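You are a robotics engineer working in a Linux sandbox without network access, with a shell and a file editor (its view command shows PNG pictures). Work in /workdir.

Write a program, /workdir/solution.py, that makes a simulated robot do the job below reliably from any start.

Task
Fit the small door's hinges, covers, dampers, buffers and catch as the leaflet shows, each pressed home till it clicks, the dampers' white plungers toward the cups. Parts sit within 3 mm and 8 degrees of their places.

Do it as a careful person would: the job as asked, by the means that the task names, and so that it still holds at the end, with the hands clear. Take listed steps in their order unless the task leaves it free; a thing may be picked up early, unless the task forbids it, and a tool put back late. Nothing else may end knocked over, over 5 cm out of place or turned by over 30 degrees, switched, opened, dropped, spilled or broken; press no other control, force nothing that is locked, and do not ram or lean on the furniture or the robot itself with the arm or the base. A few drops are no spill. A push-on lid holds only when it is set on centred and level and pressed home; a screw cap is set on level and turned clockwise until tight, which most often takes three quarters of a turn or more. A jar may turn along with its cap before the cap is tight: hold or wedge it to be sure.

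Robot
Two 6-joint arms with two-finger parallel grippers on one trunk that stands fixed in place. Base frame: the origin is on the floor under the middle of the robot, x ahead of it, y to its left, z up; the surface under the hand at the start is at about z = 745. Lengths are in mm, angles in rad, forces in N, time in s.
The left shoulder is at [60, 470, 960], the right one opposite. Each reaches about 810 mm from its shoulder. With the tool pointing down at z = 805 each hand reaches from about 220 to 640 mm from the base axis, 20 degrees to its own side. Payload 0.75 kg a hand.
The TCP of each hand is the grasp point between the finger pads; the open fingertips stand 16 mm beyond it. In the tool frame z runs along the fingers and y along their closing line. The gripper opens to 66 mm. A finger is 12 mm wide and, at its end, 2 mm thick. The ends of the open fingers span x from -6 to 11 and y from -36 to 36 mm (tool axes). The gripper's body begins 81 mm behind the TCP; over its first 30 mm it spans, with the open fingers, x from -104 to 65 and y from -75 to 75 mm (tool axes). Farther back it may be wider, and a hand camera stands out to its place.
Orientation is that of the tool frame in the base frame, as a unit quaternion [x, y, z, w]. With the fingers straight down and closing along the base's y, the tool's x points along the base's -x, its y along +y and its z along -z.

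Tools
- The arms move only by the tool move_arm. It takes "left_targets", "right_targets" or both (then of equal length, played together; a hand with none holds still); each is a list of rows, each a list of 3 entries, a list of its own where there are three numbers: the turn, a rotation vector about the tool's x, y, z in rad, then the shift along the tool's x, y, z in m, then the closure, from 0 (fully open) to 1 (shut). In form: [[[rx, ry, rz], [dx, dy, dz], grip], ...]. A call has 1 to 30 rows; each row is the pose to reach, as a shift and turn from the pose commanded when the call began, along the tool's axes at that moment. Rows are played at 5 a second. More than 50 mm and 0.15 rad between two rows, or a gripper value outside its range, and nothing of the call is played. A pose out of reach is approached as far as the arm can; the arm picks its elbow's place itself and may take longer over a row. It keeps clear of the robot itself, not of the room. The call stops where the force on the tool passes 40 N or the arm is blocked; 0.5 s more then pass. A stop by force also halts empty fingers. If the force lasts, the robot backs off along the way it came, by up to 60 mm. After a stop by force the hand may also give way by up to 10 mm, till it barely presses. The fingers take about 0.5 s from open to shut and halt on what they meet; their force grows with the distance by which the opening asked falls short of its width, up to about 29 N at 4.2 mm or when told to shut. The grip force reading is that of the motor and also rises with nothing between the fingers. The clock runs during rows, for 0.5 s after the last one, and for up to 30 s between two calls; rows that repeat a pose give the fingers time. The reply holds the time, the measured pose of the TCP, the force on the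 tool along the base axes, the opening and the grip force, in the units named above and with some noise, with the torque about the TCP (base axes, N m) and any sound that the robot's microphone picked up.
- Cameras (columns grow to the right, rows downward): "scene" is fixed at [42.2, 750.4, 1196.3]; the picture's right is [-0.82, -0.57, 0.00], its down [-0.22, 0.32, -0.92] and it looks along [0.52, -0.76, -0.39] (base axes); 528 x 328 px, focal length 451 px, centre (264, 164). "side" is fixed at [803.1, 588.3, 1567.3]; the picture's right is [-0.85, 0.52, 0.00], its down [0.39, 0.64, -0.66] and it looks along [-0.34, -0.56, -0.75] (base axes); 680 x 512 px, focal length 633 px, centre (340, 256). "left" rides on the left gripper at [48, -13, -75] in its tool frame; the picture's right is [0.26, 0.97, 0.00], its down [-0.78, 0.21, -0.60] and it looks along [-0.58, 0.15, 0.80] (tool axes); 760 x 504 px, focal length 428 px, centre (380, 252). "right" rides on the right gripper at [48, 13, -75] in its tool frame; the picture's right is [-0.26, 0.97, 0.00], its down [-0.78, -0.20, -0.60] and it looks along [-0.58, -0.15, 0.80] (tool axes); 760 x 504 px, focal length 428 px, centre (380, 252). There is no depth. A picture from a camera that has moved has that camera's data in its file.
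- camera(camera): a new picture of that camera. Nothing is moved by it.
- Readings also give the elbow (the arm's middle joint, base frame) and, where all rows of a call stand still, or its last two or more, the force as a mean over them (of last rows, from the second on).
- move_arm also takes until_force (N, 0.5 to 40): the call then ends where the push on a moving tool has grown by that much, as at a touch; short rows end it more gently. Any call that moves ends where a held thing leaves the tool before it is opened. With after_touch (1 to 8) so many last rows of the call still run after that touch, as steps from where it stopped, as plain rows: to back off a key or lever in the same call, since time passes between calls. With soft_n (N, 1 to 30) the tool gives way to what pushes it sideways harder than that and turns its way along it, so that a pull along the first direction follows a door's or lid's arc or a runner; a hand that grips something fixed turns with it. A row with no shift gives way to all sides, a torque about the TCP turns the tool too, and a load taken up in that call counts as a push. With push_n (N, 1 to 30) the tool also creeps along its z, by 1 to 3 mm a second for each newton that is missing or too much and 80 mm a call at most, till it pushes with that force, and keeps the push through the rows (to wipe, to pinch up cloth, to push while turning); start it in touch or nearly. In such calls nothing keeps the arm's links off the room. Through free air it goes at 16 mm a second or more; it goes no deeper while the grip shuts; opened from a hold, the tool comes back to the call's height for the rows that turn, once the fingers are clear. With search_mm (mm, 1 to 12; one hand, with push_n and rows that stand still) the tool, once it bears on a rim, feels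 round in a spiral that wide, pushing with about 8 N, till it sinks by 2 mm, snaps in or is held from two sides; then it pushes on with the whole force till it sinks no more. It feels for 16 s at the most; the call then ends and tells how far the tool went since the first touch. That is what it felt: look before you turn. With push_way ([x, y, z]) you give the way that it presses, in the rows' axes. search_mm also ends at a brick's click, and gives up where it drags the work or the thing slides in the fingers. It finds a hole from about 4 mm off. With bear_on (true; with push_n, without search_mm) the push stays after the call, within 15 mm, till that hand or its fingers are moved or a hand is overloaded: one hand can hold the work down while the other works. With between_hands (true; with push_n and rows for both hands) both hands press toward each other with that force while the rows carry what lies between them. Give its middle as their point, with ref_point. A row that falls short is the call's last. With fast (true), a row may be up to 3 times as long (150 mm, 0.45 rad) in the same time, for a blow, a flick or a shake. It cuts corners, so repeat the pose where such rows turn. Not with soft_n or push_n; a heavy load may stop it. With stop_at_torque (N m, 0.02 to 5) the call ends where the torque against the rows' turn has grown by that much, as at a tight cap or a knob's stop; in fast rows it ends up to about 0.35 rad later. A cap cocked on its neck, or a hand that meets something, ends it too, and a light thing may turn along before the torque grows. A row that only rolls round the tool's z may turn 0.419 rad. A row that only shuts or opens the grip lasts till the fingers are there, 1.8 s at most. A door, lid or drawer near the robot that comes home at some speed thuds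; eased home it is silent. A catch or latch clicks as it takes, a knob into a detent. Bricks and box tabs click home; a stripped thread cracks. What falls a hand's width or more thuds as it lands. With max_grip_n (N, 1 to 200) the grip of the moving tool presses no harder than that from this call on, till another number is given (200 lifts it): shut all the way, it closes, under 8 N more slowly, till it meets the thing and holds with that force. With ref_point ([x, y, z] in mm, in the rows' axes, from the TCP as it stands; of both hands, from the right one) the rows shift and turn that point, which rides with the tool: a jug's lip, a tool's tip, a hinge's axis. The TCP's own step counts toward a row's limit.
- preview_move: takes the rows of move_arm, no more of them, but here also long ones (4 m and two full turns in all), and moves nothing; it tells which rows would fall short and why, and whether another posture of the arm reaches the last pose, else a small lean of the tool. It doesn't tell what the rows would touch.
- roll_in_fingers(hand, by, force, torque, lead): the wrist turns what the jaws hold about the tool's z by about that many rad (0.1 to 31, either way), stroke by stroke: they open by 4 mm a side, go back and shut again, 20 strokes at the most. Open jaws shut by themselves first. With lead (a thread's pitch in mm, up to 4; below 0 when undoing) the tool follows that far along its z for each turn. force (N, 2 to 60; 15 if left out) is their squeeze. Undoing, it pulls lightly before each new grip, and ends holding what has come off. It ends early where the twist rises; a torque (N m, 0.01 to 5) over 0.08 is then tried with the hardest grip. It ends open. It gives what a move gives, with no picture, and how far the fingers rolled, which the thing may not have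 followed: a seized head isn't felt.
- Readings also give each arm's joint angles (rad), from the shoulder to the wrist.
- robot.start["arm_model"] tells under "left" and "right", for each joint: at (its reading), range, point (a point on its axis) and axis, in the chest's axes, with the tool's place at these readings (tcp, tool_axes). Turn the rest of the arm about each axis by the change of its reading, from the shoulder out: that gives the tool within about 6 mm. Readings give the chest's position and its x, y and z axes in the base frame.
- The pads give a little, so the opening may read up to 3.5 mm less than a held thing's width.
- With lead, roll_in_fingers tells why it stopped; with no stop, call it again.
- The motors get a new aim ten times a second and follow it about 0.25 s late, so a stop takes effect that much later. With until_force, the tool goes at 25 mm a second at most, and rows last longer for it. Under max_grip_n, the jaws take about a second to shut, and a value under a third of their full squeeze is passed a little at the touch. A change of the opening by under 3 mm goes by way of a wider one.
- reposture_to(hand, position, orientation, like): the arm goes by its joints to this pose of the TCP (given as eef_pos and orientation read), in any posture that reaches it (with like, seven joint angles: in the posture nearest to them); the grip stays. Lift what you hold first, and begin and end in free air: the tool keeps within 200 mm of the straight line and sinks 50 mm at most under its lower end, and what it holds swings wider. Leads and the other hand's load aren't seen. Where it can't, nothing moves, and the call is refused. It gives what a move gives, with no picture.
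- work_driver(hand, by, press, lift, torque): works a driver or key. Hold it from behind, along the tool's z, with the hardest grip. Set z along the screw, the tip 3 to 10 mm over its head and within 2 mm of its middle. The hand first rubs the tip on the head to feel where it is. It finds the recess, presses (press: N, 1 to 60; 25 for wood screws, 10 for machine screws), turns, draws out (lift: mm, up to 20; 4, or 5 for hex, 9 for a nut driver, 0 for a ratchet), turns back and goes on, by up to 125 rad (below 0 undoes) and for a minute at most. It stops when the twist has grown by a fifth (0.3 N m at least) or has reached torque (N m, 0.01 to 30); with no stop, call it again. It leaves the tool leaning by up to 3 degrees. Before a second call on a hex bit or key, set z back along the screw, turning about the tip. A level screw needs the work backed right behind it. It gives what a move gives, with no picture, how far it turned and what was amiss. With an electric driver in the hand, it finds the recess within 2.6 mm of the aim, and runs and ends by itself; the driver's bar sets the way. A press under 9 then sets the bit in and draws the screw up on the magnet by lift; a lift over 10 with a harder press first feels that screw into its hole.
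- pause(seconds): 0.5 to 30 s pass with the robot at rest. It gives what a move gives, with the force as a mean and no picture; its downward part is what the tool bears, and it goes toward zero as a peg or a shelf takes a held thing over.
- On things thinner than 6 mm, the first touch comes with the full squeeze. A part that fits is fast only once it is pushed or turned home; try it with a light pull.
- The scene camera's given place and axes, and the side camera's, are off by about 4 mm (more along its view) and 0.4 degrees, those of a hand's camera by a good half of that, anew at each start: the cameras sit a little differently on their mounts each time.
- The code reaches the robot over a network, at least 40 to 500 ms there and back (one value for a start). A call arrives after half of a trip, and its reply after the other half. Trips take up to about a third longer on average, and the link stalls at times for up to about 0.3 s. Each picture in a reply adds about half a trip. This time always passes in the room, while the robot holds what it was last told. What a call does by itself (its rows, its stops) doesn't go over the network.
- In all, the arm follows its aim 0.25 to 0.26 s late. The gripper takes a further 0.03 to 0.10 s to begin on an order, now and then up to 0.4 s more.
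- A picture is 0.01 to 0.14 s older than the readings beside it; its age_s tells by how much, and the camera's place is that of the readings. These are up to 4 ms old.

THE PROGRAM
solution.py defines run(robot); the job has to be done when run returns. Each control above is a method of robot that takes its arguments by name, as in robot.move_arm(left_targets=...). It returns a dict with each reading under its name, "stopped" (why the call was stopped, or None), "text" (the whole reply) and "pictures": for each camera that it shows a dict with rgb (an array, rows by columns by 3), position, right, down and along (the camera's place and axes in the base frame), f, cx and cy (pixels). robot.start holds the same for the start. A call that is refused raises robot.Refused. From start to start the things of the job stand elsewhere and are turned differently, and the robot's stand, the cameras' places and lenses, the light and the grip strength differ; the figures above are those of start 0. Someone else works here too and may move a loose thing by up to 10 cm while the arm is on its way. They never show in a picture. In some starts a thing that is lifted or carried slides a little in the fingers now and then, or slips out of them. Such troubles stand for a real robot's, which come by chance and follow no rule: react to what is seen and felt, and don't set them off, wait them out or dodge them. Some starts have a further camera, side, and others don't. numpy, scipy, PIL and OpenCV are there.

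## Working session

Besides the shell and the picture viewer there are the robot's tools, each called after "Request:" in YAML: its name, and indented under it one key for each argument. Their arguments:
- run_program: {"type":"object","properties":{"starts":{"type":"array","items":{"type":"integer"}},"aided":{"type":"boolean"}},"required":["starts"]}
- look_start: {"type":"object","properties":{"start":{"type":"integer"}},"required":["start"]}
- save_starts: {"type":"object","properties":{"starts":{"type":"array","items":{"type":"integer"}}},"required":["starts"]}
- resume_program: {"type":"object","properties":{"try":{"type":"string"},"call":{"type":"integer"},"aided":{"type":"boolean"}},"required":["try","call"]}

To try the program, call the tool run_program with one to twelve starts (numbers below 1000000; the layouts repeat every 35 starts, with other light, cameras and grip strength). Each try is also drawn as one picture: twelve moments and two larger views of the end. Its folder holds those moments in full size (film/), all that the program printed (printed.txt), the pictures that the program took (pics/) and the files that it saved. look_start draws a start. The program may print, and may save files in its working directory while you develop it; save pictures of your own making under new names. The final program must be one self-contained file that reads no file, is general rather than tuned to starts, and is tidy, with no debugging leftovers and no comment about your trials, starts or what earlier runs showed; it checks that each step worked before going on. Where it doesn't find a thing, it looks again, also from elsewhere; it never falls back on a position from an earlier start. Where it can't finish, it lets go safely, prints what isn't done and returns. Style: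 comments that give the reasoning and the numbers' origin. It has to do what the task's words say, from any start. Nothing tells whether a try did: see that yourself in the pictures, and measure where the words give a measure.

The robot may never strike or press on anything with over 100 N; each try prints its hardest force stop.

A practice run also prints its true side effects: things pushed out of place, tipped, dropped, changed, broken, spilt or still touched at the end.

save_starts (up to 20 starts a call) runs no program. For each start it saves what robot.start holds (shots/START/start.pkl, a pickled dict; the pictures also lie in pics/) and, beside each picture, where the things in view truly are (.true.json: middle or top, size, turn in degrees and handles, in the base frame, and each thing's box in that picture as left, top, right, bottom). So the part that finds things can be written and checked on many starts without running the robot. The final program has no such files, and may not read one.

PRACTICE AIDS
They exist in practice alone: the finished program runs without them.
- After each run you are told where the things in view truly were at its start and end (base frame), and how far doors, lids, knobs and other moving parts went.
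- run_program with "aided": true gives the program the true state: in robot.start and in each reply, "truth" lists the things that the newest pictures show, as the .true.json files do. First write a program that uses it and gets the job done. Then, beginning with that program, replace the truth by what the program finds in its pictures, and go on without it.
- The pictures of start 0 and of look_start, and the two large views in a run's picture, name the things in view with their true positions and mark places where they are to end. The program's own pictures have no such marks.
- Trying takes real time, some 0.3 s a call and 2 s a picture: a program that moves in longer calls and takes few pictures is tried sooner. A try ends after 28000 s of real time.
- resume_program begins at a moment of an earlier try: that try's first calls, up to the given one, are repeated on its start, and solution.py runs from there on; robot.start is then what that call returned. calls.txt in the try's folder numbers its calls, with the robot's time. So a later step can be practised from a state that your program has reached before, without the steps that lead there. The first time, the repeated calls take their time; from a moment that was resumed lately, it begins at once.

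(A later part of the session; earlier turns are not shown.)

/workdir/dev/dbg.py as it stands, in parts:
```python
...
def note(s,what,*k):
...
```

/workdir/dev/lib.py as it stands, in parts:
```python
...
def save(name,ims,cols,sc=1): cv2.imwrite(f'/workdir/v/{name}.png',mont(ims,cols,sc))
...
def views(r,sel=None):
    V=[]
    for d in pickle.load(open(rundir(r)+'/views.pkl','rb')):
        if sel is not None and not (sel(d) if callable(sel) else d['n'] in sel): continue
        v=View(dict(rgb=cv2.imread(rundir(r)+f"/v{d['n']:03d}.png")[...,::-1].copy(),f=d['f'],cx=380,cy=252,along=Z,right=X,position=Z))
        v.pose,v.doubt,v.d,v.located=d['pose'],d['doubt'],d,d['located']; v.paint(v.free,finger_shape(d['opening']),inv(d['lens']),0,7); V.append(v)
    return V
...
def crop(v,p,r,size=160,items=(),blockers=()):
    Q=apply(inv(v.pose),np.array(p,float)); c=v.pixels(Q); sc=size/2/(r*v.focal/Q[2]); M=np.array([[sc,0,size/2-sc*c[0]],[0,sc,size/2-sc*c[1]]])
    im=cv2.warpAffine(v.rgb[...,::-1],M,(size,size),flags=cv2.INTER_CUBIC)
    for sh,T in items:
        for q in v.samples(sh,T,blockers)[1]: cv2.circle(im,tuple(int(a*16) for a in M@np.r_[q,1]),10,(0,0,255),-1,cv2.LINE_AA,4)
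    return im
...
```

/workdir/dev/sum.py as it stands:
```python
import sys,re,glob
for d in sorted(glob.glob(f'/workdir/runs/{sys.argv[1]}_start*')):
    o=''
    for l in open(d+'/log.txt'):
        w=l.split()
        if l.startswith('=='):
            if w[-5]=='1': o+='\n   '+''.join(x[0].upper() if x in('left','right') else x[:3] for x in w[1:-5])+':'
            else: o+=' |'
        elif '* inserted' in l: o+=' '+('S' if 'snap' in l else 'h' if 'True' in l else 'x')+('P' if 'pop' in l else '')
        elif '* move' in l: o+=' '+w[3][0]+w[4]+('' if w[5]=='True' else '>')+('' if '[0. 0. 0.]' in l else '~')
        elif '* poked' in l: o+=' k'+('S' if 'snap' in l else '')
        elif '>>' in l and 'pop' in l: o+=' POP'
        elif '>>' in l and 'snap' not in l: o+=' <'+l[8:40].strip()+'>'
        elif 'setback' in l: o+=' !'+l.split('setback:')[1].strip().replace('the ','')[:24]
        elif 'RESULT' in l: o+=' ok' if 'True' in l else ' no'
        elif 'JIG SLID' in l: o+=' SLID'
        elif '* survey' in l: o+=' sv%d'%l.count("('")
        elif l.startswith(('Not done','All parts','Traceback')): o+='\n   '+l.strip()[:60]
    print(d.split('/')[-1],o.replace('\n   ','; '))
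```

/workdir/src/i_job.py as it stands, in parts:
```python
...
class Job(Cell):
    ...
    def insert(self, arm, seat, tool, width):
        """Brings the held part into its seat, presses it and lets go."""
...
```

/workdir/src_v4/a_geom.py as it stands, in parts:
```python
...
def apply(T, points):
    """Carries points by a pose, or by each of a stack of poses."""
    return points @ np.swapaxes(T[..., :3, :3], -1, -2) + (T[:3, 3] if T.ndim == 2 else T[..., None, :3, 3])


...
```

```bash
cd /workdir; cat > src/_head.txt <<'E'
"""Fits the small door's hinges, covers, dampers, buffers and catch, in the leaflet's order.

The fixed cameras find the jig. From then on, every picture from a hand is located on the jig's
edges, which also teaches each arm how far its readings are off. A survey finds the loose parts.
For each seat, a planner picks the part, the arm and the grasp, with stops on the table where a
part has to be turned over or handed across. The part is measured in the fingers, steered into
its seat and pressed till it clicks; one that has not clicked is pressed with the shut fingertips.
Each step is checked, and after a setback the hands are freed and the part is looked for anew.

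Lengths are in mm and forces in N; poses are 4 x 4 matrices in the jig's frame unless said otherwise.
"""
E
cat > dev/build.py <<'E'
import glob,re,ast,sys
src=open('/workdir/src/_head.txt').read()+''.join(open(f).read() for f in sorted(glob.glob('/workdir/src/[a-z]_*.py')))
out=[l for l in src.splitlines(True) if not re.match(r'\s*self(\.cell)?\.note\(',l)]
s=''.join(out); ast.parse(s); assert '.note(' not in s
open(sys.argv[1] if len(sys.argv)>1 else '/workdir/solution.py','w').write(s)
print(len(out),'lines; longest',max(map(len,out))-1)
for i,l in enumerate(out):
    if len(l)>121: print(i+1,l[:60])
E
cat > dev/usedev.sh <<'E'
printf "import sys\nsys.path.insert(0,'/workdir/dev')\nfrom full import run\n" > /workdir/solution.py
E
python3 dev/build.py /tmp/sol.py; python3 -m pyflakes /tmp/sol.py 2>&1 | head; cat src/c_view.py
```

```text
2054 lines; longest 123
226 WIDE_HOLES = [(CUP_X, CUP_Y, 17.5, -12.5), (-68.1, 245, 18.1
549         A tint is three logarithms, of red over green, blue 
836         """The true aim wanders by millimetres as the arm mo
889             if self.cell.heard or (-(level or 3) - .04 * wai
1071     fits = sorted((Fit(kind, g, views, mm * np.array([2, 2, 
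1157                 ranked = sorted(fits + [(fit.share - .08 * m
1274          for x, z in ((15, 0), (-15, 0), (30, 0), (-30, 0), 
1649             return costs.min(1), lambda side, grasp: tools[s
1686         """Shuts the fingers gently on something this wide; 
1728         firm, slid = (carry @ spread(*sizes) @ carry.T for s
python3.13: No module named pyflakes


# ---------------------------------------------------------------- pictures

def robust(residual, scale):
    return 1 / (1 + (residual / scale) ** 2) ** 2


class View:
    """One picture, with the camera's pose in the jig's frame and that pose's covariance."""

    SPACING = 4.      # pixels between edge samples that count as independent

    def __init__(self, picture):
        self.rgb, self.focal = picture['rgb'], picture['f']
        self.centre = np.array([picture['cx'], picture['cy']]) - .5
        self.image = cv2.GaussianBlur(self.rgb.astype('f4'), (0, 0), .7)
        self.free = np.zeros(self.rgb.shape[:2], 'u1')      # pixels that may be measured
        self.free[4:-4, 4:-4] = 1
        self.pose = pose(frame(picture['along'], picture['right']), picture['position'])
        self.doubt = spread(.5, 5)
        self.blockers = []       # (shape, pose in the camera's frame) of what may stand in the way
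        self.slopes = self.scenery = None

    def pixels(self, points):
        return self.focal * points[..., :2] / np.maximum(points[..., 2:], 1e-3) + self.centre

    def project(self, points):
        return self.pixels(apply(inv(self.pose), points))

    def ray(self, pixel):
        return self.pose[:3, :3] @ unit(np.r_[pixel - self.centre, self.focal])

    def usable(self, pixels):
        height, width = self.free.shape
        return self.free[np.clip(pixels[..., 1] + .5, 0, height - 1).astype(int),
                         np.clip(pixels[..., 0] + .5, 0, width - 1).astype(int)] > 0

    def paint(self, canvas, shape, T, value=1, margin=0, to_canvas=lambda pixels: pixels):
        """Fills the outline of the shape, which stands at T in the camera's frame."""
        for corners in shape.solids:
            seen = apply(T, corners)
            if seen[:, 2].min() > 1:
                hull = cv2.convexHull((to_canvas(self.pixels(seen)) * 8).astype('i4'))
                cv2.fillConvexPoly(canvas, hull, value, cv2.LINE_8, 3)
                if margin:
                    cv2.polylines(canvas, [hull], True, value, 2 * margin, cv2.LINE_8, 3)

    def samples(self, shape, T, blockers=()):
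        """The edge samples in sight: point, pixel, normal, whether that points to the bright side, weight."""
        rows = shape.edges(T, self.focal, self.SPACING)
        seen = apply(T, rows[:, :3])
        rows = rows[(seen[:, 2] > 10) & self.usable(self.pixels(seen))]
        rows = rows[~shape.hides(rows[:, :3], inv(T)[:3, 3])]
        for other, place in blockers:
            rows = rows[~other.hides(apply(inv(place) @ T, rows[:, :3]), inv(place)[:3, 3], -.4)]
        seen = apply(T, rows[:, :3])
        pixel = self.pixels(seen)
        along = (self.pixels(seen + .01 * rows[:, 3:6] @ T[:3, :3].T) - pixel) * 100
        bright = self.pixels(seen + .01 * rows[:, 6:9] @ T[:3, :3].T) - pixel
        normal = unit(along[:, ::-1] * [1, -1])
        normal[(bright * normal).sum(1) < 0] *= -1
        weight = rows[:, 12] * np.minimum(norm(along) / self.SPACING, 1)
        return seen, pixel, normal, rows[:, 6:9].any(1), weight

    def find_edges(self, pixel, normal, signed, reach):
        """Offset along each normal to the likeliest edge within about reach pixels, and its contrast."""
        per_pixel = 2 if reach < 5 else 1
        steps = np.arange(-int(reach + 2.5) * per_pixel, int(reach + 2.5) * per_pixel + 1) / per_pixel
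        spots = (pixel[:, None] + steps[:, None] * normal[:, None]).astype('f4')
        aside = (normal[:, ::-1] * [1, -1]).astype('f4')[:, None]
        colour = sum(cv2.remap(self.image, spots + d * aside, None, cv2.INTER_LINEAR,
                               borderMode=cv2.BORDER_REPLICATE) for d in (-1.2, 0, 1.2)) / 3
        change = (colour[:, 2 * per_pixel:] - colour[:, :-2 * per_pixel]) / 2
        grey = change.mean(2)
        tint = 1.2 * norm(change - grey[..., None])
        contrast = np.where(signed[:, None] & (grey < 0), tint * (grey > -tint), np.hypot(grey, tint))
        contrast *= self.usable(spots[:, per_pixel:-per_pixel])
        before, here, after = contrast[:, :-2], contrast[:, 1:-1], contrast[:, 2:]
        steps = steps[per_pixel + 1:-per_pixel - 1]
        merit = ((here >= before) & (here > after)) * here / (here + 6) * np.exp(-.5 * (steps / (.8 * reach)) ** 2)
        best = np.arange(len(pixel)), merit.argmax(1)
        a, b, c = before[best], here[best], after[best]
        peak = np.clip(.5 * (a - c) / np.minimum(a - 2 * b + c, -1e-6), -.5, .5)
        return steps[best[1]] + peak / per_pixel, b * (merit[best] > 0)

    def measure(self, shape, T, reach, blockers=()):
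        """Linear equations for a twist of the shape in the camera's frame.

        Gives their rows, their right sides (pixels), their weights, and the
        weight that they would have in all if every edge were found.
        """
        seen, pixel, normal, signed, weight = self.samples(shape, T, blockers)
        if len(seen) == 0:
            return np.zeros((0, 6)), np.zeros(0), np.zeros(0), 0.
        offset, contrast = self.find_edges(pixel, normal, signed, reach)
        rate = np.c_[normal, -(normal * seen[:, :2]).sum(1) / seen[:, 2]] * self.focal / seen[:, 2:]
        return np.c_[np.cross(seen, rate), rate], offset, weight * contrast ** 2 / (contrast ** 2 + 9), weight.sum()

    def glance(self, seen, normal, weight):
        """Rough match of edge samples in many placings at once (placings x samples x 3)."""
        if self.slopes is None:
            grey = cv2.resize(self.image.mean(2), None, fx=.5, fy=.5, interpolation=cv2.INTER_AREA)
            free = cv2.resize(self.free.astype('f4'), grey.shape[::-1]) > .99
            gx, gy = cv2.Scharr(grey, -1, 1, 0) / 32, cv2.Scharr(grey, -1, 0, 1) / 32
            size = np.hypot(gx, gy) + 1e-6
            self.slopes = []
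            for way in np.arange(12) * np.pi / 6:
                match = np.maximum((gx * np.cos(way) + gy * np.sin(way)) / size, 0) ** 8 * free / (1 + 36 / size ** 2)
                match = cv2.GaussianBlur(cv2.dilate(match.astype('f4'), np.ones((3, 3))), (0, 0), 1.5)
                self.slopes.append((match - .7 * cv2.blur(match, (25, 25))) * free)
            self.slopes = np.array(self.slopes)
        pixel = np.clip(self.pixels(seen) / 2 + .25, 0, np.array(self.slopes.shape[:0:-1]) - 1).astype(int)
        way = np.round(np.arctan2(normal[:, 1], normal[:, 0]) * 6 / np.pi).astype(int) % 12
        return self.slopes[way, pixel[..., 1], pixel[..., 0]] @ weight

    def backdrop(self):
        """At half size: which face of the bare jig or table lies behind each pixel, and where they show edges."""
        if self.scenery is None:
            rows, columns = np.mgrid[.5:self.free.shape[0]:2, .5:self.free.shape[1]:2]
            rays = np.dstack([columns - self.centre[0], rows - self.centre[1], np.full(rows.shape, self.focal)])
            rays, eye = rays @ self.pose[:3, :3].T + 1e-6, self.pose[:3, 3]
            depth = (TABLE - eye[2]) / np.minimum(rays[..., 2], -1)
            rates, face = (1 / rays).astype('f4').transpose(2, 0, 1).copy(), np.zeros(rows.shape, 'u1')
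            for i, size in enumerate(JIG_BOXES):
                ends = [[rate * np.float32(end - at) for end in size[2 * k:2 * k + 2]]
                        for k, (rate, at) in enumerate(zip(rates, eye))]
                entries = np.array([np.minimum(*pair) for pair in ends])
                entry = entries.max(0)
                hit = (entry > 0) & (entry < depth) & (entry < np.min([np.maximum(*pair) for pair in ends], 0))
                depth[hit], face[hit] = entry[hit], 3 * i + 1 + entries[:, hit].argmax(0)
            ground = eye + depth[..., None] * rays
            x, y = ground[..., 0], np.abs(ground[..., 1])
            face[(np.abs(x) < 42.8) & (y < 128) & (ground[..., 2] > -1)] = 255
            lines = cv2.morphologyEx(face, cv2.MORPH_GRADIENT, np.ones((3, 3))) > 0
            for i, (hx, hy, top, r) in enumerate(JIG_HOLES):
                out = np.where(np.abs(ground[..., 2] - top) < .5, np.hypot(x - hx, y - hy) - r, 99)
                lines |= (out < 2 * depth) & (out > (-2 if r > 9 else -r))
                face[out < 0] = 254 - i
            self.scenery = face, lines
        return self.scenery

    def tints(self):
        """At half size: each pixel's tint against the board, against its own backdrop, and where that can be told.

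        A tint is three logarithms, of red over green, blue over green and green, so no camera's colour cast shows in it.
        """
        face, lines = self.backdrop()
        tint = np.log(cv2.resize(self.image, face.shape[::-1], interpolation=cv2.INTER_AREA) + 15)
        tint = tint @ np.array([[1, 0, 0], [-1, -1, 1], [0, 1, 0]], 'f4')
        plain = ~lines & (cv2.resize(self.free.astype('f4'), face.shape[::-1]) > .99)
        usual = np.zeros((256, 3), 'f4')
        for k in np.unique(face[plain]):
            usual[k] = np.median(tint[plain & (face == k)], 0)
        odd = (tint - usual[face]) * plain[..., None]
        odd -= (cv2.medianBlur(np.clip(odd * 100 + 128, 0, 255).astype('u1'), 41) - 128.) / 100
        return tint - usual[3 * len(JIG_BLOCKS) + 3], odd, plain

    def crop(self, image, point, size, mm):
        """A square of a picture-sized (or half-sized) image round a point, at this many mm per pixel."""
        seen = apply(inv(self.pose), point)
        part = image.shape[1] / self.free.shape[1]
        scale = mm * self.focal / seen[2] * part
        corner = (self.pixels(seen) + .5) * part - .5 - scale * (size - 1) / 2
        if scale > 1.3:
            image = cv2.GaussianBlur(image, (0, 0), .4 * scale)
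        return cv2.warpAffine(image, np.c_[np.eye(2) * scale, corner], (size, size),
                              flags=cv2.INTER_LINEAR | cv2.WARP_INVERSE_MAP), scale

    def settle(self, shape, first, expected, doubt, reaches):
        """Fits the camera's pose to a shape, from a first guess and with a prior.

        Gives the weight of the edges that matched, their share of all, the pose,
        and the information that the picture alone holds about it.
        """
        prior, camera = np.linalg.inv(doubt), first
        for reach in reaches:
            rows, offset, weight, total = self.measure(shape, inv(camera), reach)
            error, step = untwist(inv(camera) @ expected), np.zeros(6)
            for scale in (1, .6, .4):
                weighted = rows.T * (.5 * weight * robust(offset - rows @ step, max(scale * reach, .9)))
                step = np.linalg.solve(weighted @ rows + prior, weighted @ offset - prior @ error)
            camera = camera @ inv(twist(step))
        matched = weight @ np.exp(-.5 * ((offset - rows @ step) / .8) ** 2)
        return matched, matched / max(total, 1), camera, weighted @ rows

    def locate(self, doubt):
        """Fits the camera to the jig. While its pose is in much doubt, many turns of it are tried."""
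        blur = np.sqrt(doubt.diagonal()[:3].max() + doubt.diagonal()[3:].max() / 250 ** 2)
        guesses, reaches = [self.pose], (6, 4, 2, 2)
        seen, _, normal, _, weight = self.samples(JIG, inv(self.pose))
        if blur * self.focal > 3 and len(seen) > 20:
            few = slice(None, None, max(1, len(seen) // 250))
            side = np.arange(-10, 11) * min(.012, blur / 3.5)
            turns = np.array(list(itertools.product(side, side, side[1::3])))
            score = self.glance(np.array([seen[few] @ rot(t).T for t in turns]), normal[few], weight[few])
            reaches = (12, 8) + reaches
            for _ in range(6 if blur > .015 else 2):
                best = turns[score.argmax()]
                score[np.abs((turns - best) * [1, 1, .4]).max(1) < .025] = -np.inf
                guesses.append(self.pose @ pose(rot(-best)))
        return max((self.settle(JIG, g, self.pose, doubt, reaches) for g in guesses), key=lambda fit: fit[0])


def find_jig(views):
    """The jig's pose in the base frame, from the fixed cameras (to about 10 mm), or None."""
    # Wherever both arms can work on it, on a table at the height that the task gives.
    middle = np.array([570, 0, 745 - TABLE])
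    grid = np.array(list(itertools.product(range(-150, 151, 5), range(-220, 221, 5), [0])))
    guesses = []
    for yaw in range(-12, 13, 3):
        score = 0
        for view in views:
            seen, _, normal, _, weight = view.samples(JIG, inv(view.pose) @ pose(turn(Z, yaw), middle))
            few = slice(None, None, max(1, len(seen) // 300))
            if len(seen):
                score = score + view.glance(seen[few] + (grid @ view.pose[:3, :3])[:, None], normal[few], weight[few])
        guesses.append((np.max(score), pose(turn(Z, yaw), middle + grid[np.argmax(score)])))
    best = 0, None
    for _, jig in sorted(guesses, key=lambda guess: -guess[0])[:3]:
        fits = [v.settle(JIG, inv(jig) @ v.pose, inv(jig) @ v.pose, spread(1, 12), (6, 4, 3, 2, 2)) for v in views]
        matched = np.array([fit[0] for fit in fits])
        if matched.sum() > max(best[0], 40):
            # The jig lies flat, so only its turn about the upright is kept.
            found = [untwist(view.pose @ inv(fit[2])) for view, fit in zip(views, fits)]
            best = matched.sum(), twist(matched @ found / matched.sum() * [0, 0, 1, 1, 1, 1])
    return best[1]


def find_leaflet(views, jig):
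    """The pose of the leaflet's face in the jig's frame, or None. It leans back by 30 degrees behind the board."""
    card, best = leaflet_shape(), (0, None)
    for view in views:
        view.pose = view.settle(JIG, inv(jig) @ view.pose, inv(jig) @ view.pose, spread(1, 12), (6, 4, 3, 2, 2))[2]
    grid = np.array(list(itertools.product(range(-40, 61, 3), range(-150, 151, 3), [0])))
    for yaw in range(-10, 11, 2):
        face, score = pose(turn(Z, yaw) @ turn(Y, 30), [145, 0, TABLE]), np.zeros(len(grid))
        for view in views:
            seen, _, normal, _, weight = view.samples(card, inv(view.pose) @ face)
            if (inv(face) @ view.pose)[0, 3] < -300:
                score += view.glance(seen[::3] + (grid @ view.pose[:3, :3])[:, None], normal[::3], weight[::3])
        if score.max() > max(best[0], 2):
            best = score.max(), shift(grid[score.argmax()]) @ face
    return best[1]
```

```bash
cd /workdir; python3 dev/sum.py 022; grep -n "==\|setback\|\* located\|\* move\|\* hold\|\* inserted\|\* closed\|survey" runs/022_start47/log.txt | sed -n 1,140p | cut -c1-200
```

```text
022_start35 ; Lhin: sv9 l1.6 S ok; Rhin: r2.2 S ok; Lcov: l2.7 !fingers missed cover | l2.9 !fingers missed cover | l4.6 S POP no | kS ok | k ok; Rcov: r0.9 S ok; Ldam: l0.3 !damper does not sit squa | <stopped in row 1 (left hand): th> l1.0 S ok; Rdam: r18.2>~ !damper has moved | !damper is not where it w | sv9 !no way to take damper | !no way to take damper | !no way to take damper | !no way to take damper | !no way to take damper | !no way to take damper | !no way to take damper | !no way to take damper | !no way to take damper | !no way to take damper | !no way to take damper | !no way to take damper | !no way to take damper | !no way to take damper; Not done: the right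 damper, the left buffer, the right buffe |
022_start38 ; Lhin: sv9 l1.2 S ok; Rhin: r0.2 S ok; Lcov: l1.1 S POP no | kS ok | k ok; Rcov: r0.7 S ok; Ldam: l0.1 S ok; Rdam: r0.1 S ok; Lbuf: r9.3> | l1.7 S POP no | kS ok; Rbuf: l20.4> | r9.9> | r3.7 h <right hand out of reach, approac> !arm fell short | kS ok; cat: r3.9 h <right hand out of reach, approac> !arm fell short | kS ok; All parts are home. |
022_start39 ; Lhin: sv9 r3.9 S ok; Rhin: r9.9> | r0.5 S ok; Lcov: l1.0 S ok; Rcov: r0.8 h h h h h h no | k no | k no | r1.7 h h h h h h no | kS ok; Ldam: l0.1 S ok; Rdam: r0.9 S ok; Lbuf: l2.2 S POP no | kS ok; Rbuf: l8.8> | !buffer is not where it w | sv9 r10.2> | r3.8 h no | kS ok; cat: r15.2> | r2.6 S ok; All parts are home. |
022_start43 ; Lhin: sv9 l6.9> | l0.7 S ok; Rhin: r1.1 S ok; Lcov: l1.8 !cover has slid too far i | l7.7 S ok; Rcov: r1.3 h h h h h h no | kS ok; Ldam: l0.5 S ok; Rdam: r1.2 S ok; Lbuf: l2.9 S ok; Rbuf: r2.4 h no | kS ok; cat: SLID SLID r4.8 h no | kS ok; All parts are home. |
022_start47 ; Lhin: sv9 l0.6 S ok; Rhin: r0.4 S ok; Lcov: l2.7 <stopped in row 9 (left hand): th> !stopped in row 9 (left h | sv9 r8.2> | l7.8~ S ok; Rcov: l16.4>~ | r0.7 x x x x x x !cover does not enter | !no clear way | !no clear way | !no clear way | !no clear way | !no clear way | !no clear way | !no clear way | !no clear way | !no clear way | !no clear way | !no clear way | !no clear way | !no clear way | !no clear way; Not done: the right cover, the left damper, the right damper |
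022_start55 ; Lhin: sv9 l1.4 S ok; Rhin: r6.9> | r73.4>~ | r1.5 S ok; Lcov: l0.8 S ok; Rcov: r4.6 S ok; Ldam: l0.1 S ok; Rdam: l11.9> | r1.0 S ok; Lbuf: l1.6 x S ok; Rbuf: r4.2 h no | kS ok; cat: r11.2> | l4.5 S ok; All parts are home. |
4:== left hinge 1 calls 0 cpu 4
17: * survey [('damper', [139.0, -305.0, -20.0]), ('damper', [-3.0, 394.0, -20.0]), ('hinge', [-190.0, -59.0, -17.0]), ('hinge', [-187.0, 52.0, -18.0]), ('cover', [17.0, -245.0, -8.0]), ('cover', [16.
23: * located hinge 0.69 [200. 179. 197.] [0.4 0.4] [-191.27  -89.89  -13.99] deg [-11.3 -21.2 -91.4]
24: * move hinge left 0.6 True 73 skew [0. 0. 0.] leans 21.0 0.0
45: * closed 17.2 17.7
55: * hold hinge [0.57 0.77] [278. 137.] [0.1  0.11 0.31] deg [ 0.7 -0.2 -0.1] [0.1  0.23 0.24] 17.2
90: * inserted hinge 0 True {'snap'} [-0.04 -0.07  0.56] deg [-0.1 -0.  -0. ]
94:== right hinge 1 calls 85 cpu 32
99: * located hinge 0.68 [210. 160. 163.] [0.3 0.7] [-190.8    82.47  -14.1 ] deg [ 11.9 -20.9  95. ]
100: * move hinge right 0.4 True 75 skew [0. 0. 0.] leans 17.0 5.0
116: * closed 17.2 17.7
127: * hold hinge [0.64 0.67] [290. 100.] [ 0.66  0.12 -0.06] deg [ 0.3 -0.1  0.4] [0.09 0.16 0.17] 17.2
161: * inserted hinge 0 True {'snap'} [-0.21 -0.17  0.23] deg [ 0.2 -0.2  0.1]
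165:== left cover 1 calls 152 cpu 34
170: * located cover 0.74 [65. 84. 72.] [0.3 1.4] [ 16.07 245.2  -10.43] deg [ 21.4   0.8 178.5]
171: * move cover left 2.7 True 305 skew [0. 0. 0.] leans 17.0 10.0
185: * closed 16.4 16.8
187:setback: stopped in row 9 (left hand): the held thing left the tool; the commanded pose is now the measured one
188:== left cover 2 calls 172 cpu 37
204: * survey [('damper', [139.0, -305.0, -20.0]), ('damper', [-3.0, 394.0, -20.0]), ('hinge', [-103.0, 110.0, 8.0]), ('hinge', [-103.0, -110.0, 8.0]), ('cover', [17.0, -245.0, -8.0]), ('catch', [-46.
209: * located cover 0.83 [ 75. 104.  95.] [0.1 0.5] [  16.87 -245.02   -9.83] deg [  -2.5   -0.  -180. ]
210: * move cover right 8.2 False 290 skew [0. 0. 0.] leans 2.0 0.0
224: * closed 16.0 16.8
226: * hold cover [0.98] [91.] [0.25 0.78 1.46] deg [ 0.6 -0.1 -0.7] [0.31 0.74 0.44] 16.0
241:== left cover 3 calls 230 cpu 45
247: * located cover 0.83 [64. 97. 90.] [ 0.7 12. ] [-214.67   -0.03  -28.42] deg [-19.    0.5 178.5]
248: * move cover left 7.8 True 324 skew [15.  0.  0.] leans 20.0 20.0
263: * closed 16.0 16.8
277: * hold cover [0.83 0.76] [83. 45.] [-0.55  0.78 -0.61] deg [-0.3  2.1  0.6] [0.11 0.24 0.21] 16.0
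298: * inserted cover 0 True {'snap'} [ 0.18 -0.64  0.76] deg [ 0.2 -0.   0. ]
302:== right cover 1 calls 285 cpu 50
307: * located cover 0.72 [72. 76. 68.] [1.1 8.5] [ 49.26 231.43 -16.16] deg [  4.3  22.3 -19.7]
308: * move cover left 16.4 False 298 skew [30.  0.  0.] leans 8.0 5.0
326: * closed 16.0 16.8
329: * hold cover [0.97] [92.] [ 0.11  1.34 -1.09] deg [-3.3 -0.8 -0.4] [0.3  0.54 0.43] 16.0
339:== right cover 2 calls 321 cpu 54
345: * located cover 0.82 [81. 88. 85.] [0.7 0.4] [-214.6    -1.59  -28.02] deg [ -0.    0.5 179.3]
346: * move cover right 0.7 True 305 skew [0. 0. 0.] leans 10.0 10.0
364: * closed 16.0 16.8
376: * hold cover [0.84 0.61] [93. 45.] [0.12 1.01 1.31] deg [-1.2 -0.3 -0. ] [0.12 0.22 0.3 ] 16.0
385: * inserted cover 0 False set() [0.82 0.63 4.5 ] deg [ 0.2 -0.1 -0. ]
388: * hold cover [0.91 0.37] [93. 45.] [-0.01  0.25  0.43] deg [-0.6 -0.4  0.1] [0.13 0.27 0.39] 16.0
402: * inserted cover 1 False set() [1.99 2.51 4.88] deg [-0.9  0.7  0.1]
405: * hold cover [0.94 0.46] [93. 46.] [-0.03 -0.18 -0.18] deg [0.7 0.2 0. ] [0.12 0.28 0.39] 16.0
408: * inserted cover 2 False set() [-1.18 -1.35  4.63] deg [-0.3  1.2  0.6]
411: * hold cover [0.93 0.68] [94. 46.] [0.08 0.37 0.26] deg [-1.4  0.2  0.1] [0.13 0.2  0.28] 16.0
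419: * inserted cover 3 False set() [0.44 2.38 5.21] deg [-1.5 -0.4 -0.9]
422: * hold cover [0.9  0.63] [94. 47.] [ 0.01 -0.07 -0.23] deg [-0.3 -0.1  0. ] [0.13 0.2  0.29] 16.0
430: * inserted cover 4 False set() [ 0.27 -2.3   4.7 ] deg [-2.3 -0.   0. ]
433: * hold cover [0.88 0.59] [93. 45.] [-0.03 -0.47 -0.6 ] deg [ 1.4  0.  -0.2] [0.13 0.21 0.3 ] 16.0
441: * inserted cover 5 False set() [-0.93  0.21  4.4 ] deg [0.1 0.2 0. ]
442:setback: the cover does not enter
443:== right cover 3 calls 413 cpu 57
445: * hold cover [0.99] [92.] [0.02 0.02 0.88] deg [ 1.6  0.1 -0. ] [0.3  0.55 0.46] 16.0
457:setback: no clear way
458:== right cover 4 calls 430 cpu 59
462:setback: no clear way
463:== right cover 5 calls 432 cpu 59
467:setback: no clear way
468:== right cover 6 calls 434 cpu 60
472:setback: no clear way
473:== right cover 7 calls 436 cpu 61
477:setback: no clear way
478:== right cover 8 calls 438 cpu 62
482:setback: no clear way
483:== right cover 9 calls 440 cpu 63
487:setback: no clear way
488:== right cover 10 calls 442 cpu 64
492:setback: no clear way
493:== right cover 11 calls 444 cpu 65
497:setback: no clear way
498:== right cover 12 calls 446 cpu 66
502:setback: no clear way
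503:== right cover 13 calls 448 cpu 67
507:setback: no clear way
508:== right cover 14 calls 450 cpu 68
512:setback: no clear way
513:== right cover 15 calls 452 cpu 69
517:setback: no clear way
518:== right cover 16 calls 454 cpu 70
522:setback: no clear way
524:== end calls 457 cpu 71
```

```bash
cd /workdir; ls runs/022_start47 | grep -v "^v0\|^v1" | head -30; ls runs/022_start47/film; sed -n 302,345p runs/022_start47/log.txt | cut -c1-150; sed -n 366,470p runs/022_start47/log.txt | grep -v "low " | cut -c1-170
```

```text
calls.txt
film
film.png
follow.pkl
log.txt
pics
printed.txt
solution.py
steps.pkl
views.pkl
00_0s.png
01_35s.png
02_84s.png
03_124s.png
04_176s.png
05_250s.png
06_310s.png
07_430s.png
08_592s.png
09_771s.png
10_857s.png
11_962s.png
== right cover 1 calls 285 cpu 50
 * room [-0.32  0.51]
  look 61 right cover 1 left 225 0.78 res [ 0.03 -0.01 -0.  ] [ 0.04  0.   -0.07]
  look 62 right cover 1 left 31 0.84 res [-0.02 -0.02 -0.03] [-0.22  0.21 -0.1 ]
  look 63 right cover 1 left 98 0.83 res [-0.   -0.01  0.02] [-0.1  -0.1  -0.25]
 * located cover 0.72 [72. 76. 68.] [1.1 8.5] [ 49.26 231.43 -16.16] deg [  4.3  22.3 -19.7]
 * move cover left 16.4 False 298 skew [30.  0.  0.] leans 8.0 5.0
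  look 64 right cover 1 left 9 0.73 res [0. 0. 0.] [0. 0. 0.]
 * last look [71. 76. 68. 44.] [109. 100.  91. 116.] [-0.03  0.05 -0.01] deg [ 0.1 -0.   0. ]
     low 29.8 [ 7.24 -1.65] [-0.3 -0.2 -0.1] F [-0.5  0.   0.2] u [0 0 0 0 0 0]
     low 27.8 [ 8.63 -3.26] [0.2 0.2 0.3] F [1.2 0.1 0.4] u [-3 21  6 -3 -3  2]
     low 20.1 [ 7.25 -1.91] [-0.1 -0.1 -0.4] F [0.5 1.  1.2] u [-2 22  6  3 -3 -2]
     low 13.5 [ 5.5  -2.33] [-0.2 -0.5  0.1] F [-0.8  0.8  2.3] u [-2 22  6  0 -3  2]
     low 7.3 [ 4.84 -1.95] [-0.2 -0.3  0.7] F [0.9 0.6 0.4] u [-3 22  6  3 -3  2]
     low 2.5 [ 3.37 -0.76] [-0.5 -0.6  0.8] F [0.6 0.1 1.8] u [-3 22  6  3 -3 -2]
     low -0.8 [ 1.62 -0.4 ] [-0.8 -1.   0.2] F [-3.7  2.4  1.8] u [-1 18  6  3 -3 -2]
     low -0.7 [ 1.56 -0.68] [-0.6 -1.1  0.6] F [-2.   1.4  1.9] u [ 2 17  6 -3 -3  2]
     low -0.6 [ 3.15 -1.27] [-0.2 -0.8  0.5] F [-0.3  0.9  7.3] u [-4 16  9  9 -2 -9]
     low 1.8 [ 5.81 -2.5 ] [ 0.  -0.2  0.5] F [-5.1  3.2  0.7] u [ 0  1  5  0  5 -1]
     low 1.9 [ 3.8  -2.38] [-0.1 -0.8 -0.1] F [-1.5  1.  -0.2] u [-3  1  6  3  3 -2]
     low -0.2 [ 3.13 -1.83] [-1.3 -0.3  1.1] F [ 2.7 -1.6 -0.1] u [-3  2  6  2 -3  2]
     low -0.6 [ 2.   -1.82] [-0.1 -1.   0.6] F [ 5.4 -2.2  2.6] u [ 3  2  6 -3  3  2]
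     low -0.2 [ 1.64 -0.67] [-1.5 -0.8  0.1] F [-4.   2.8  0.5] u [-3  1 -6  2  3 -2]
     low -0.7 [ 2.41 -1.96] [-0.8 -0.2  0.6] F [ 2.6 -0.9  9.5] u [ 5  8  1 -8  1  7]
 * closed 16.0 16.8
 * slid? 1.559723943512087 0.44563541243202487 (np.float64(2.1655452729203346), np.float64(0.6187272208343814)) [0.35 0.   0.  ] deg [-0. -0.  0.]
  look 65 right cover 1 left 1 0.45 res [0. 0. 0.] [0. 0. 0.]
 * hold cover [0.97] [92.] [ 0.11  1.34 -1.09] deg [-3.3 -0.8 -0.4] [0.3  0.54 0.43] 16.0
 * firm [0.95] [ 0.06  0.48 -0.82] deg [-1.  -0.2 -0.1]
     low 26.5 [ 1.78 -1.22] [-0.8  0.3  0.1] F [ 1.  -0.5  0.2] u [0 0 0 0 0 2]
     low 21.0 [ 1.05 -0.24] [-0.6 -0.1  0.1] F [ 0.3 -1.1  0. ] u [ 2 22  6 -3 -3  2]
     low 13.5 [-0.07  0.61] [-0.7 -0.5  0.3] F [-0.6  0.1  1.3] u [ 2 22  6 -3 -3  2]
     low 8.2 [ 0.59 -0.72] [-0.3 -0.5  0.1] F [ 1.5 -0.7  0.5] u [-2 22  6 -3 -3 -2]
     low 6.3 [ 1.02 -1.61] [-0.2 -0.   0.2] F [ 0.4 -0.1  3.7] u [-2 25  9  0 -3  0]
     low 4.8 [ 0.87 -1.44] [-0.1  0.  -0. ] F [0.  0.  4.2] u [ 3 29  6 -5  3  3]
     low 3.6 [ 0.59 -1.24] [-0.1  0.  -0.2] F [0.7 0.8 5. ] u [ 4 31  5 -7  6  9]
     low 3.5 [ 0.62 -1.34] [ 0.1 -0.2 -0.1] F [-0.4  1.   9. ] u [ 2 34  4  0  9  5]
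== right cover 2 calls 321 cpu 54
 * room [-0.32  0.51]
 * slid? 14.99095974252503 0.5765753747125012 (np.float64(17.064024640546812), np.float64(0.6320632948667452)) [-0.68  0.    0.  ] deg [0.  0.  0.1]
  look 66 right cover 2 right 14 0.58 res [0. 0. 0.] [0. 0. 0.]
  look 67 right cover 2 right 49 0.89 res [ 0.02 -0.02  0.02] [-0.06  0.05 -0.02]
  look 68 right cover 2 right 131 0.92 res [ 0.06 -0.01 -0.01] [ 0.01 -0.12 -0.02]
 * located cover 0.82 [81. 88. 85.] [0.7 0.4] [-214.6    -1.59  -28.02] deg [ -0.    0.5 179.3]
  look 70 right cover 2 right 134 0.91 res [ 0.02 -0.03  0.07] [-0.04 -0.02  0.29]
  look 71 right cover 2 left 172 0.91 res [0.02 0.01 0.01] [ 0.17 -0.02  0.12]
 * hold cover [0.84 0.61] [93. 45.] [0.12 1.01 1.31] deg [-1.2 -0.3 -0. ] [0.12 0.22 0.3 ] 16.0
 * firm [0.79 0.54] [0.02 0.25 0.53] deg [ 0.8 -0.  -0.1]
 * inserted cover 0 False set() [0.82 0.63 4.5 ] deg [ 0.2 -0.1 -0. ]
  look 72 right cover 2 right 121 0.9 res [ 0.04 -0.    0.06] [ 0.14 -0.11  0.35]
  look 73 right cover 2 left 169 0.91 res [ 0.02 -0.03  0.  ] [ 0.05 -0.01  0.16]
 * hold cover [0.91 0.37] [93. 45.] [-0.01  0.25  0.43] deg [-0.6 -0.4  0.1] [0.13 0.27 0.39] 16.0
 * inserted cover 1 False set() [1.99 2.51 4.88] deg [-0.9  0.7  0.1]
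  look 74 right cover 2 right 125 0.93 res [ 0.02 -0.01  0.01] [-0.03  0.08  0.19]
  look 75 right cover 2 left 172 0.92 res [ 0.02 -0.02 -0.01] [ 0.02 -0.02  0.05]
 * hold cover [0.94 0.46] [93. 46.] [-0.03 -0.18 -0.18] deg [0.7 0.2 0. ] [0.12 0.28 0.39] 16.0
 * inserted cover 2 False set() [-1.18 -1.35  4.63] deg [-0.3  1.2  0.6]
  look 76 right cover 2 right 110 0.85 res [-0.04  0.02 -0.01] [ 0.08  0.15 -0.15]
  look 77 right cover 2 left 175 0.9 res [ 0.01  0.03 -0.  ] [ 0.2  -0.03  0.03]
 * hold cover [0.93 0.68] [94. 46.] [0.08 0.37 0.26] deg [-1.4  0.2  0.1] [0.13 0.2  0.28] 16.0
 * inserted cover 3 False set() [0.44 2.38 5.21] deg [-1.5 -0.4 -0.9]
  look 78 right cover 2 right 119 0.86 res [-0.01 -0.02  0.01] [-0.09  0.09  0.03]
  look 79 right cover 2 left 172 0.91 res [-0.02  0.05  0.  ] [ 0.23  0.02 -0.01]
 * hold cover [0.9  0.63] [94. 47.] [ 0.01 -0.07 -0.23] deg [-0.3 -0.1  0. ] [0.13 0.2  0.29] 16.0
 * inserted cover 4 False set() [ 0.27 -2.3   4.7 ] deg [-2.3 -0.   0. ]
  look 80 right cover 2 right 126 0.87 res [ 0.01 -0.01  0.01] [-0.05  0.04  0.07]
  look 81 right cover 2 left 176 0.91 res [-0.04  0.03  0.01] [0.19 0.08 0.04]
 * hold cover [0.88 0.59] [93. 45.] [-0.03 -0.47 -0.6 ] deg [ 1.4  0.  -0.2] [0.13 0.21 0.3 ] 16.0
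 * inserted cover 5 False set() [-0.93  0.21  4.4 ] deg [0.1 0.2 0. ]
setback: the cover does not enter
== right cover 3 calls 413 cpu 57
  look 82 right cover 3 right 24 0.75 res [0. 0. 0.] [0. 0. 0.]
 * hold cover [0.99] [92.] [0.02 0.02 0.88] deg [ 1.6  0.1 -0. ] [0.3  0.55 0.46] 16.0
 * firm [0.98] [-0.01  0.04  0.58] deg [ 0.9 -0.   0.1]
 * room [-0.32  0.51]
  look 83 right cover 3 right 18 0.86 res [0. 0. 0.] [0. 0. 0.]
  look 84 right cover 3 right 203 0.95 res [ 0.04  0.02 -0.01] [ 0.03 -0.15  0.02]
setback: no clear way
== right cover 4 calls 430 cpu 59
 * room [-0.32  0.51]
  look 85 right cover 4 right 18 0.84 res [0. 0. 0.] [0. 0. 0.]
  look 86 right cover 4 right 204 0.94 res [-0.01  0.    0.02] [ 0.03  0.02 -0.02]
setback: no clear way
== right cover 5 calls 432 cpu 59
 * room [-0.32  0.51]
  look 87 right cover 5 right 18 0.87 res [0. 0. 0.] [0. 0. 0.]
  look 88 right cover 5 right 205 0.95 res [ 0.05  0.03 -0.01] [ 0.09 -0.17  0.01]
setback: no clear way
== right cover 6 calls 434 cpu 60
 * room [-0.32  0.52]
  look 89 right cover 6 right 17 0.84 res [0. 0. 0.] [0. 0. 0.]
```

```bash
cd /workdir/dev; cat > /tmp/a.py <<'E'
from lib import *
V=views((22,47),[61,62,63,66,67,68,70,71,83,84])
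P={61:(49.3,231.4,-14),62:(49.3,231.4,-14),63:(49.3,231.4,-14),66:(-214.6,-1.6,-26),67:(-214.6,-1.6,-26),68:(-214.6,-1.6,-26),70:(-60,-110,14),71:(-60,-110,14)}
ims=[]
for v in V:
    n=v.d['n']
    p=P.get(n) or apply([T for k,T in v.d['parts'] if k=='cover' and T[0,3]<-150][0],COVER.middle)
    im=crop(v,p,48,330); im=np.clip((im/255.)**.6*255,0,255).astype('u1'); cv2.putText(im,str(n),(4,20),0,.7,(0,0,255),2); ims.append(im)
save('a',ims,5)
E
PYTHONPATH=. python3 /tmp/a.py
```

```text
Traceback (most recent call last):
  File "/tmp/a.py", line 1, in <module>
    from lib import *
  File "/workdir/dev/lib.py", line 4, in <module>
    exec(compile(_src,'SOL','exec'))
    ~~~~^^^^^^^^^^^^^^^^^^^^^^^^^^^^
  File "SOL", line 3, in <module>
    import cv2
ModuleNotFoundError: No module named 'cv2'
```

View /workdir/v/a.png

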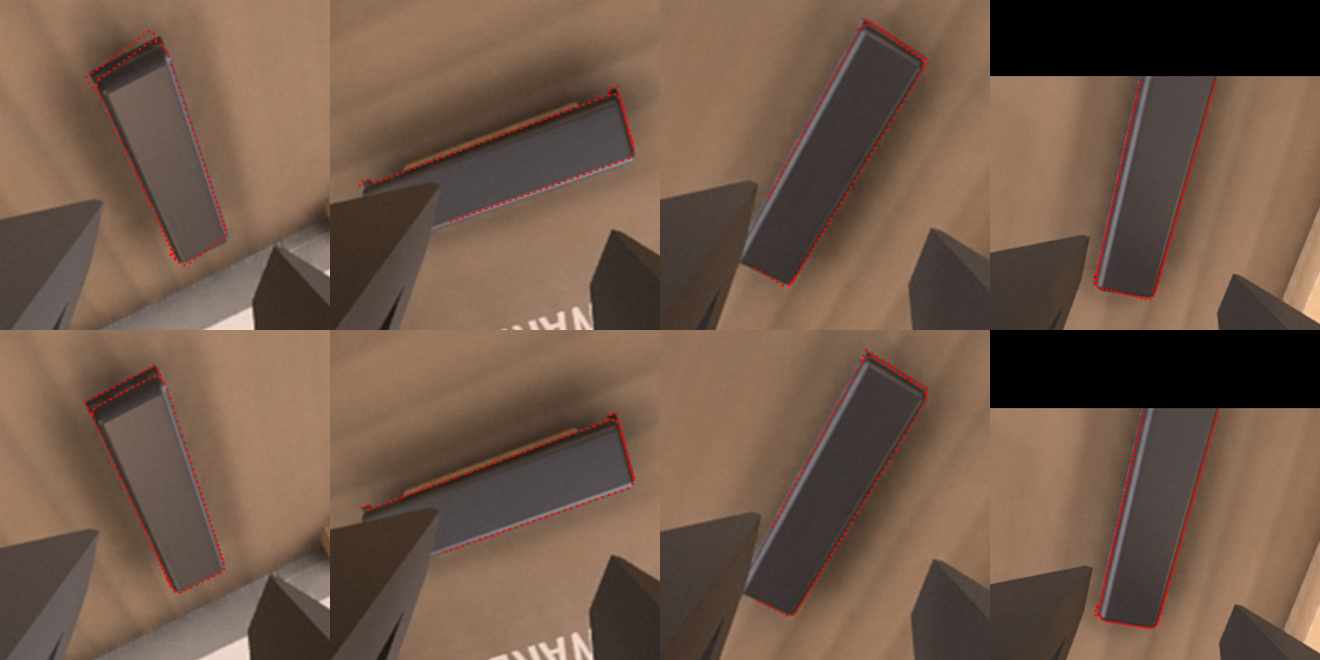

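```bash
cd /workdir/dev; cat > /tmp/r.sh <<'E'
#!/bin/bash
cd /workdir/dev; OMP_NUM_THREADS=1 PYTHONPATH=$PYTHONPATH:/workdir/dev python3 "$@"
E
chmod +x /tmp/r.sh; /tmp/r.sh /tmp/a.py
```

```text
(no output)
```

View /workdir/v/a.png

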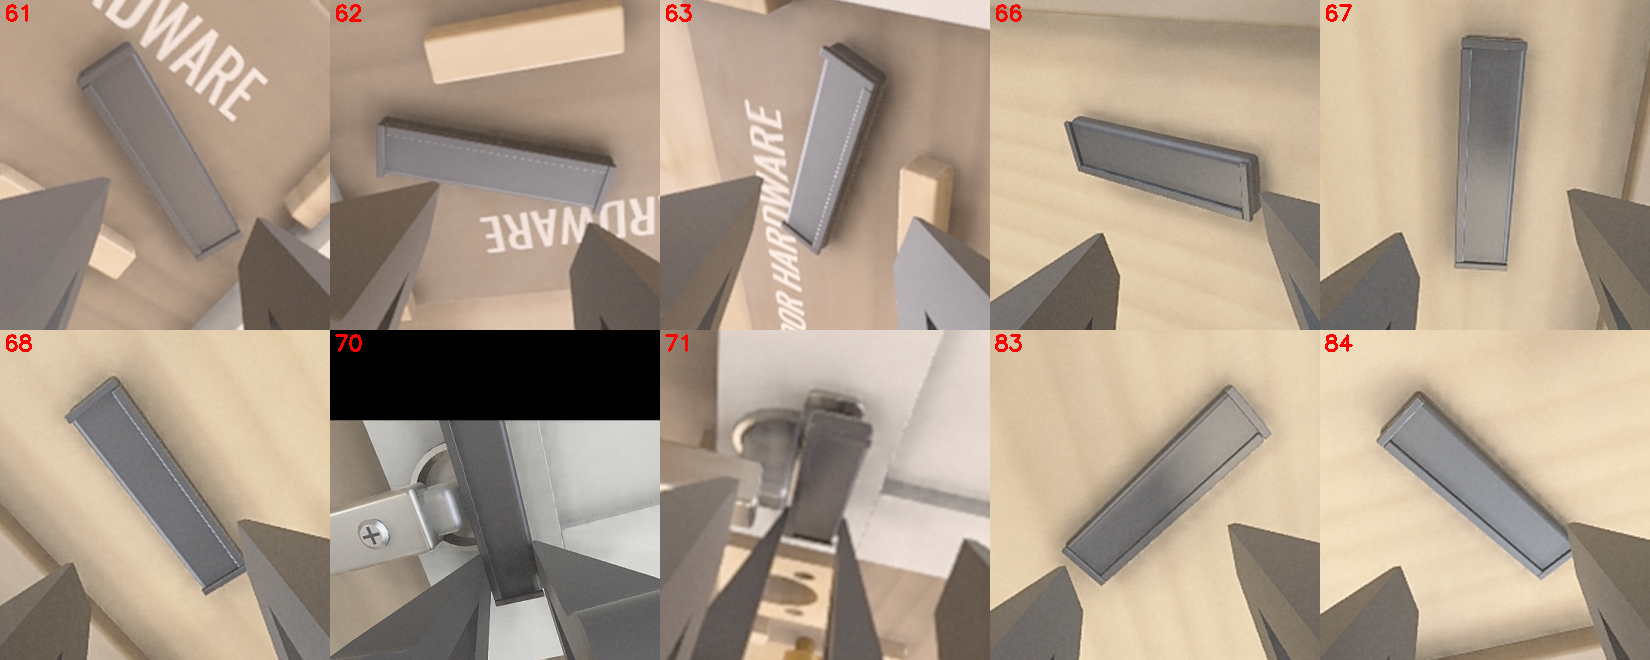

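```bash
cd /workdir/dev; cat > /tmp/a.py <<'E'
from lib import *
V=views((22,47),[62,63,66,67,68,83,84,61])
P={61:(49.3,231.4,-14),62:(49.3,231.4,-14),63:(49.3,231.4,-14),66:(-214.6,-1.6,-26),67:(-214.6,-1.6,-26),68:(-214.6,-1.6,-26),70:(-60,-110,14),71:(-60,-110,14)}
ims=[]
for v in V:
    n=v.d['n']
    p=P.get(n) or apply([T for k,T in v.d['parts'] if k=='cover' and T[0,3]<-150][0],COVER.middle)
    im=crop(v,p,38,480); im=np.clip((im/150.)**.9*255,0,255).astype('u1'); cv2.putText(im,str(n),(4,20),0,.7,(0,0,255),2); ims.append(im)
save('a',ims,4)
E
/tmp/r.sh /tmp/a.py
```

```text
(no output)
```

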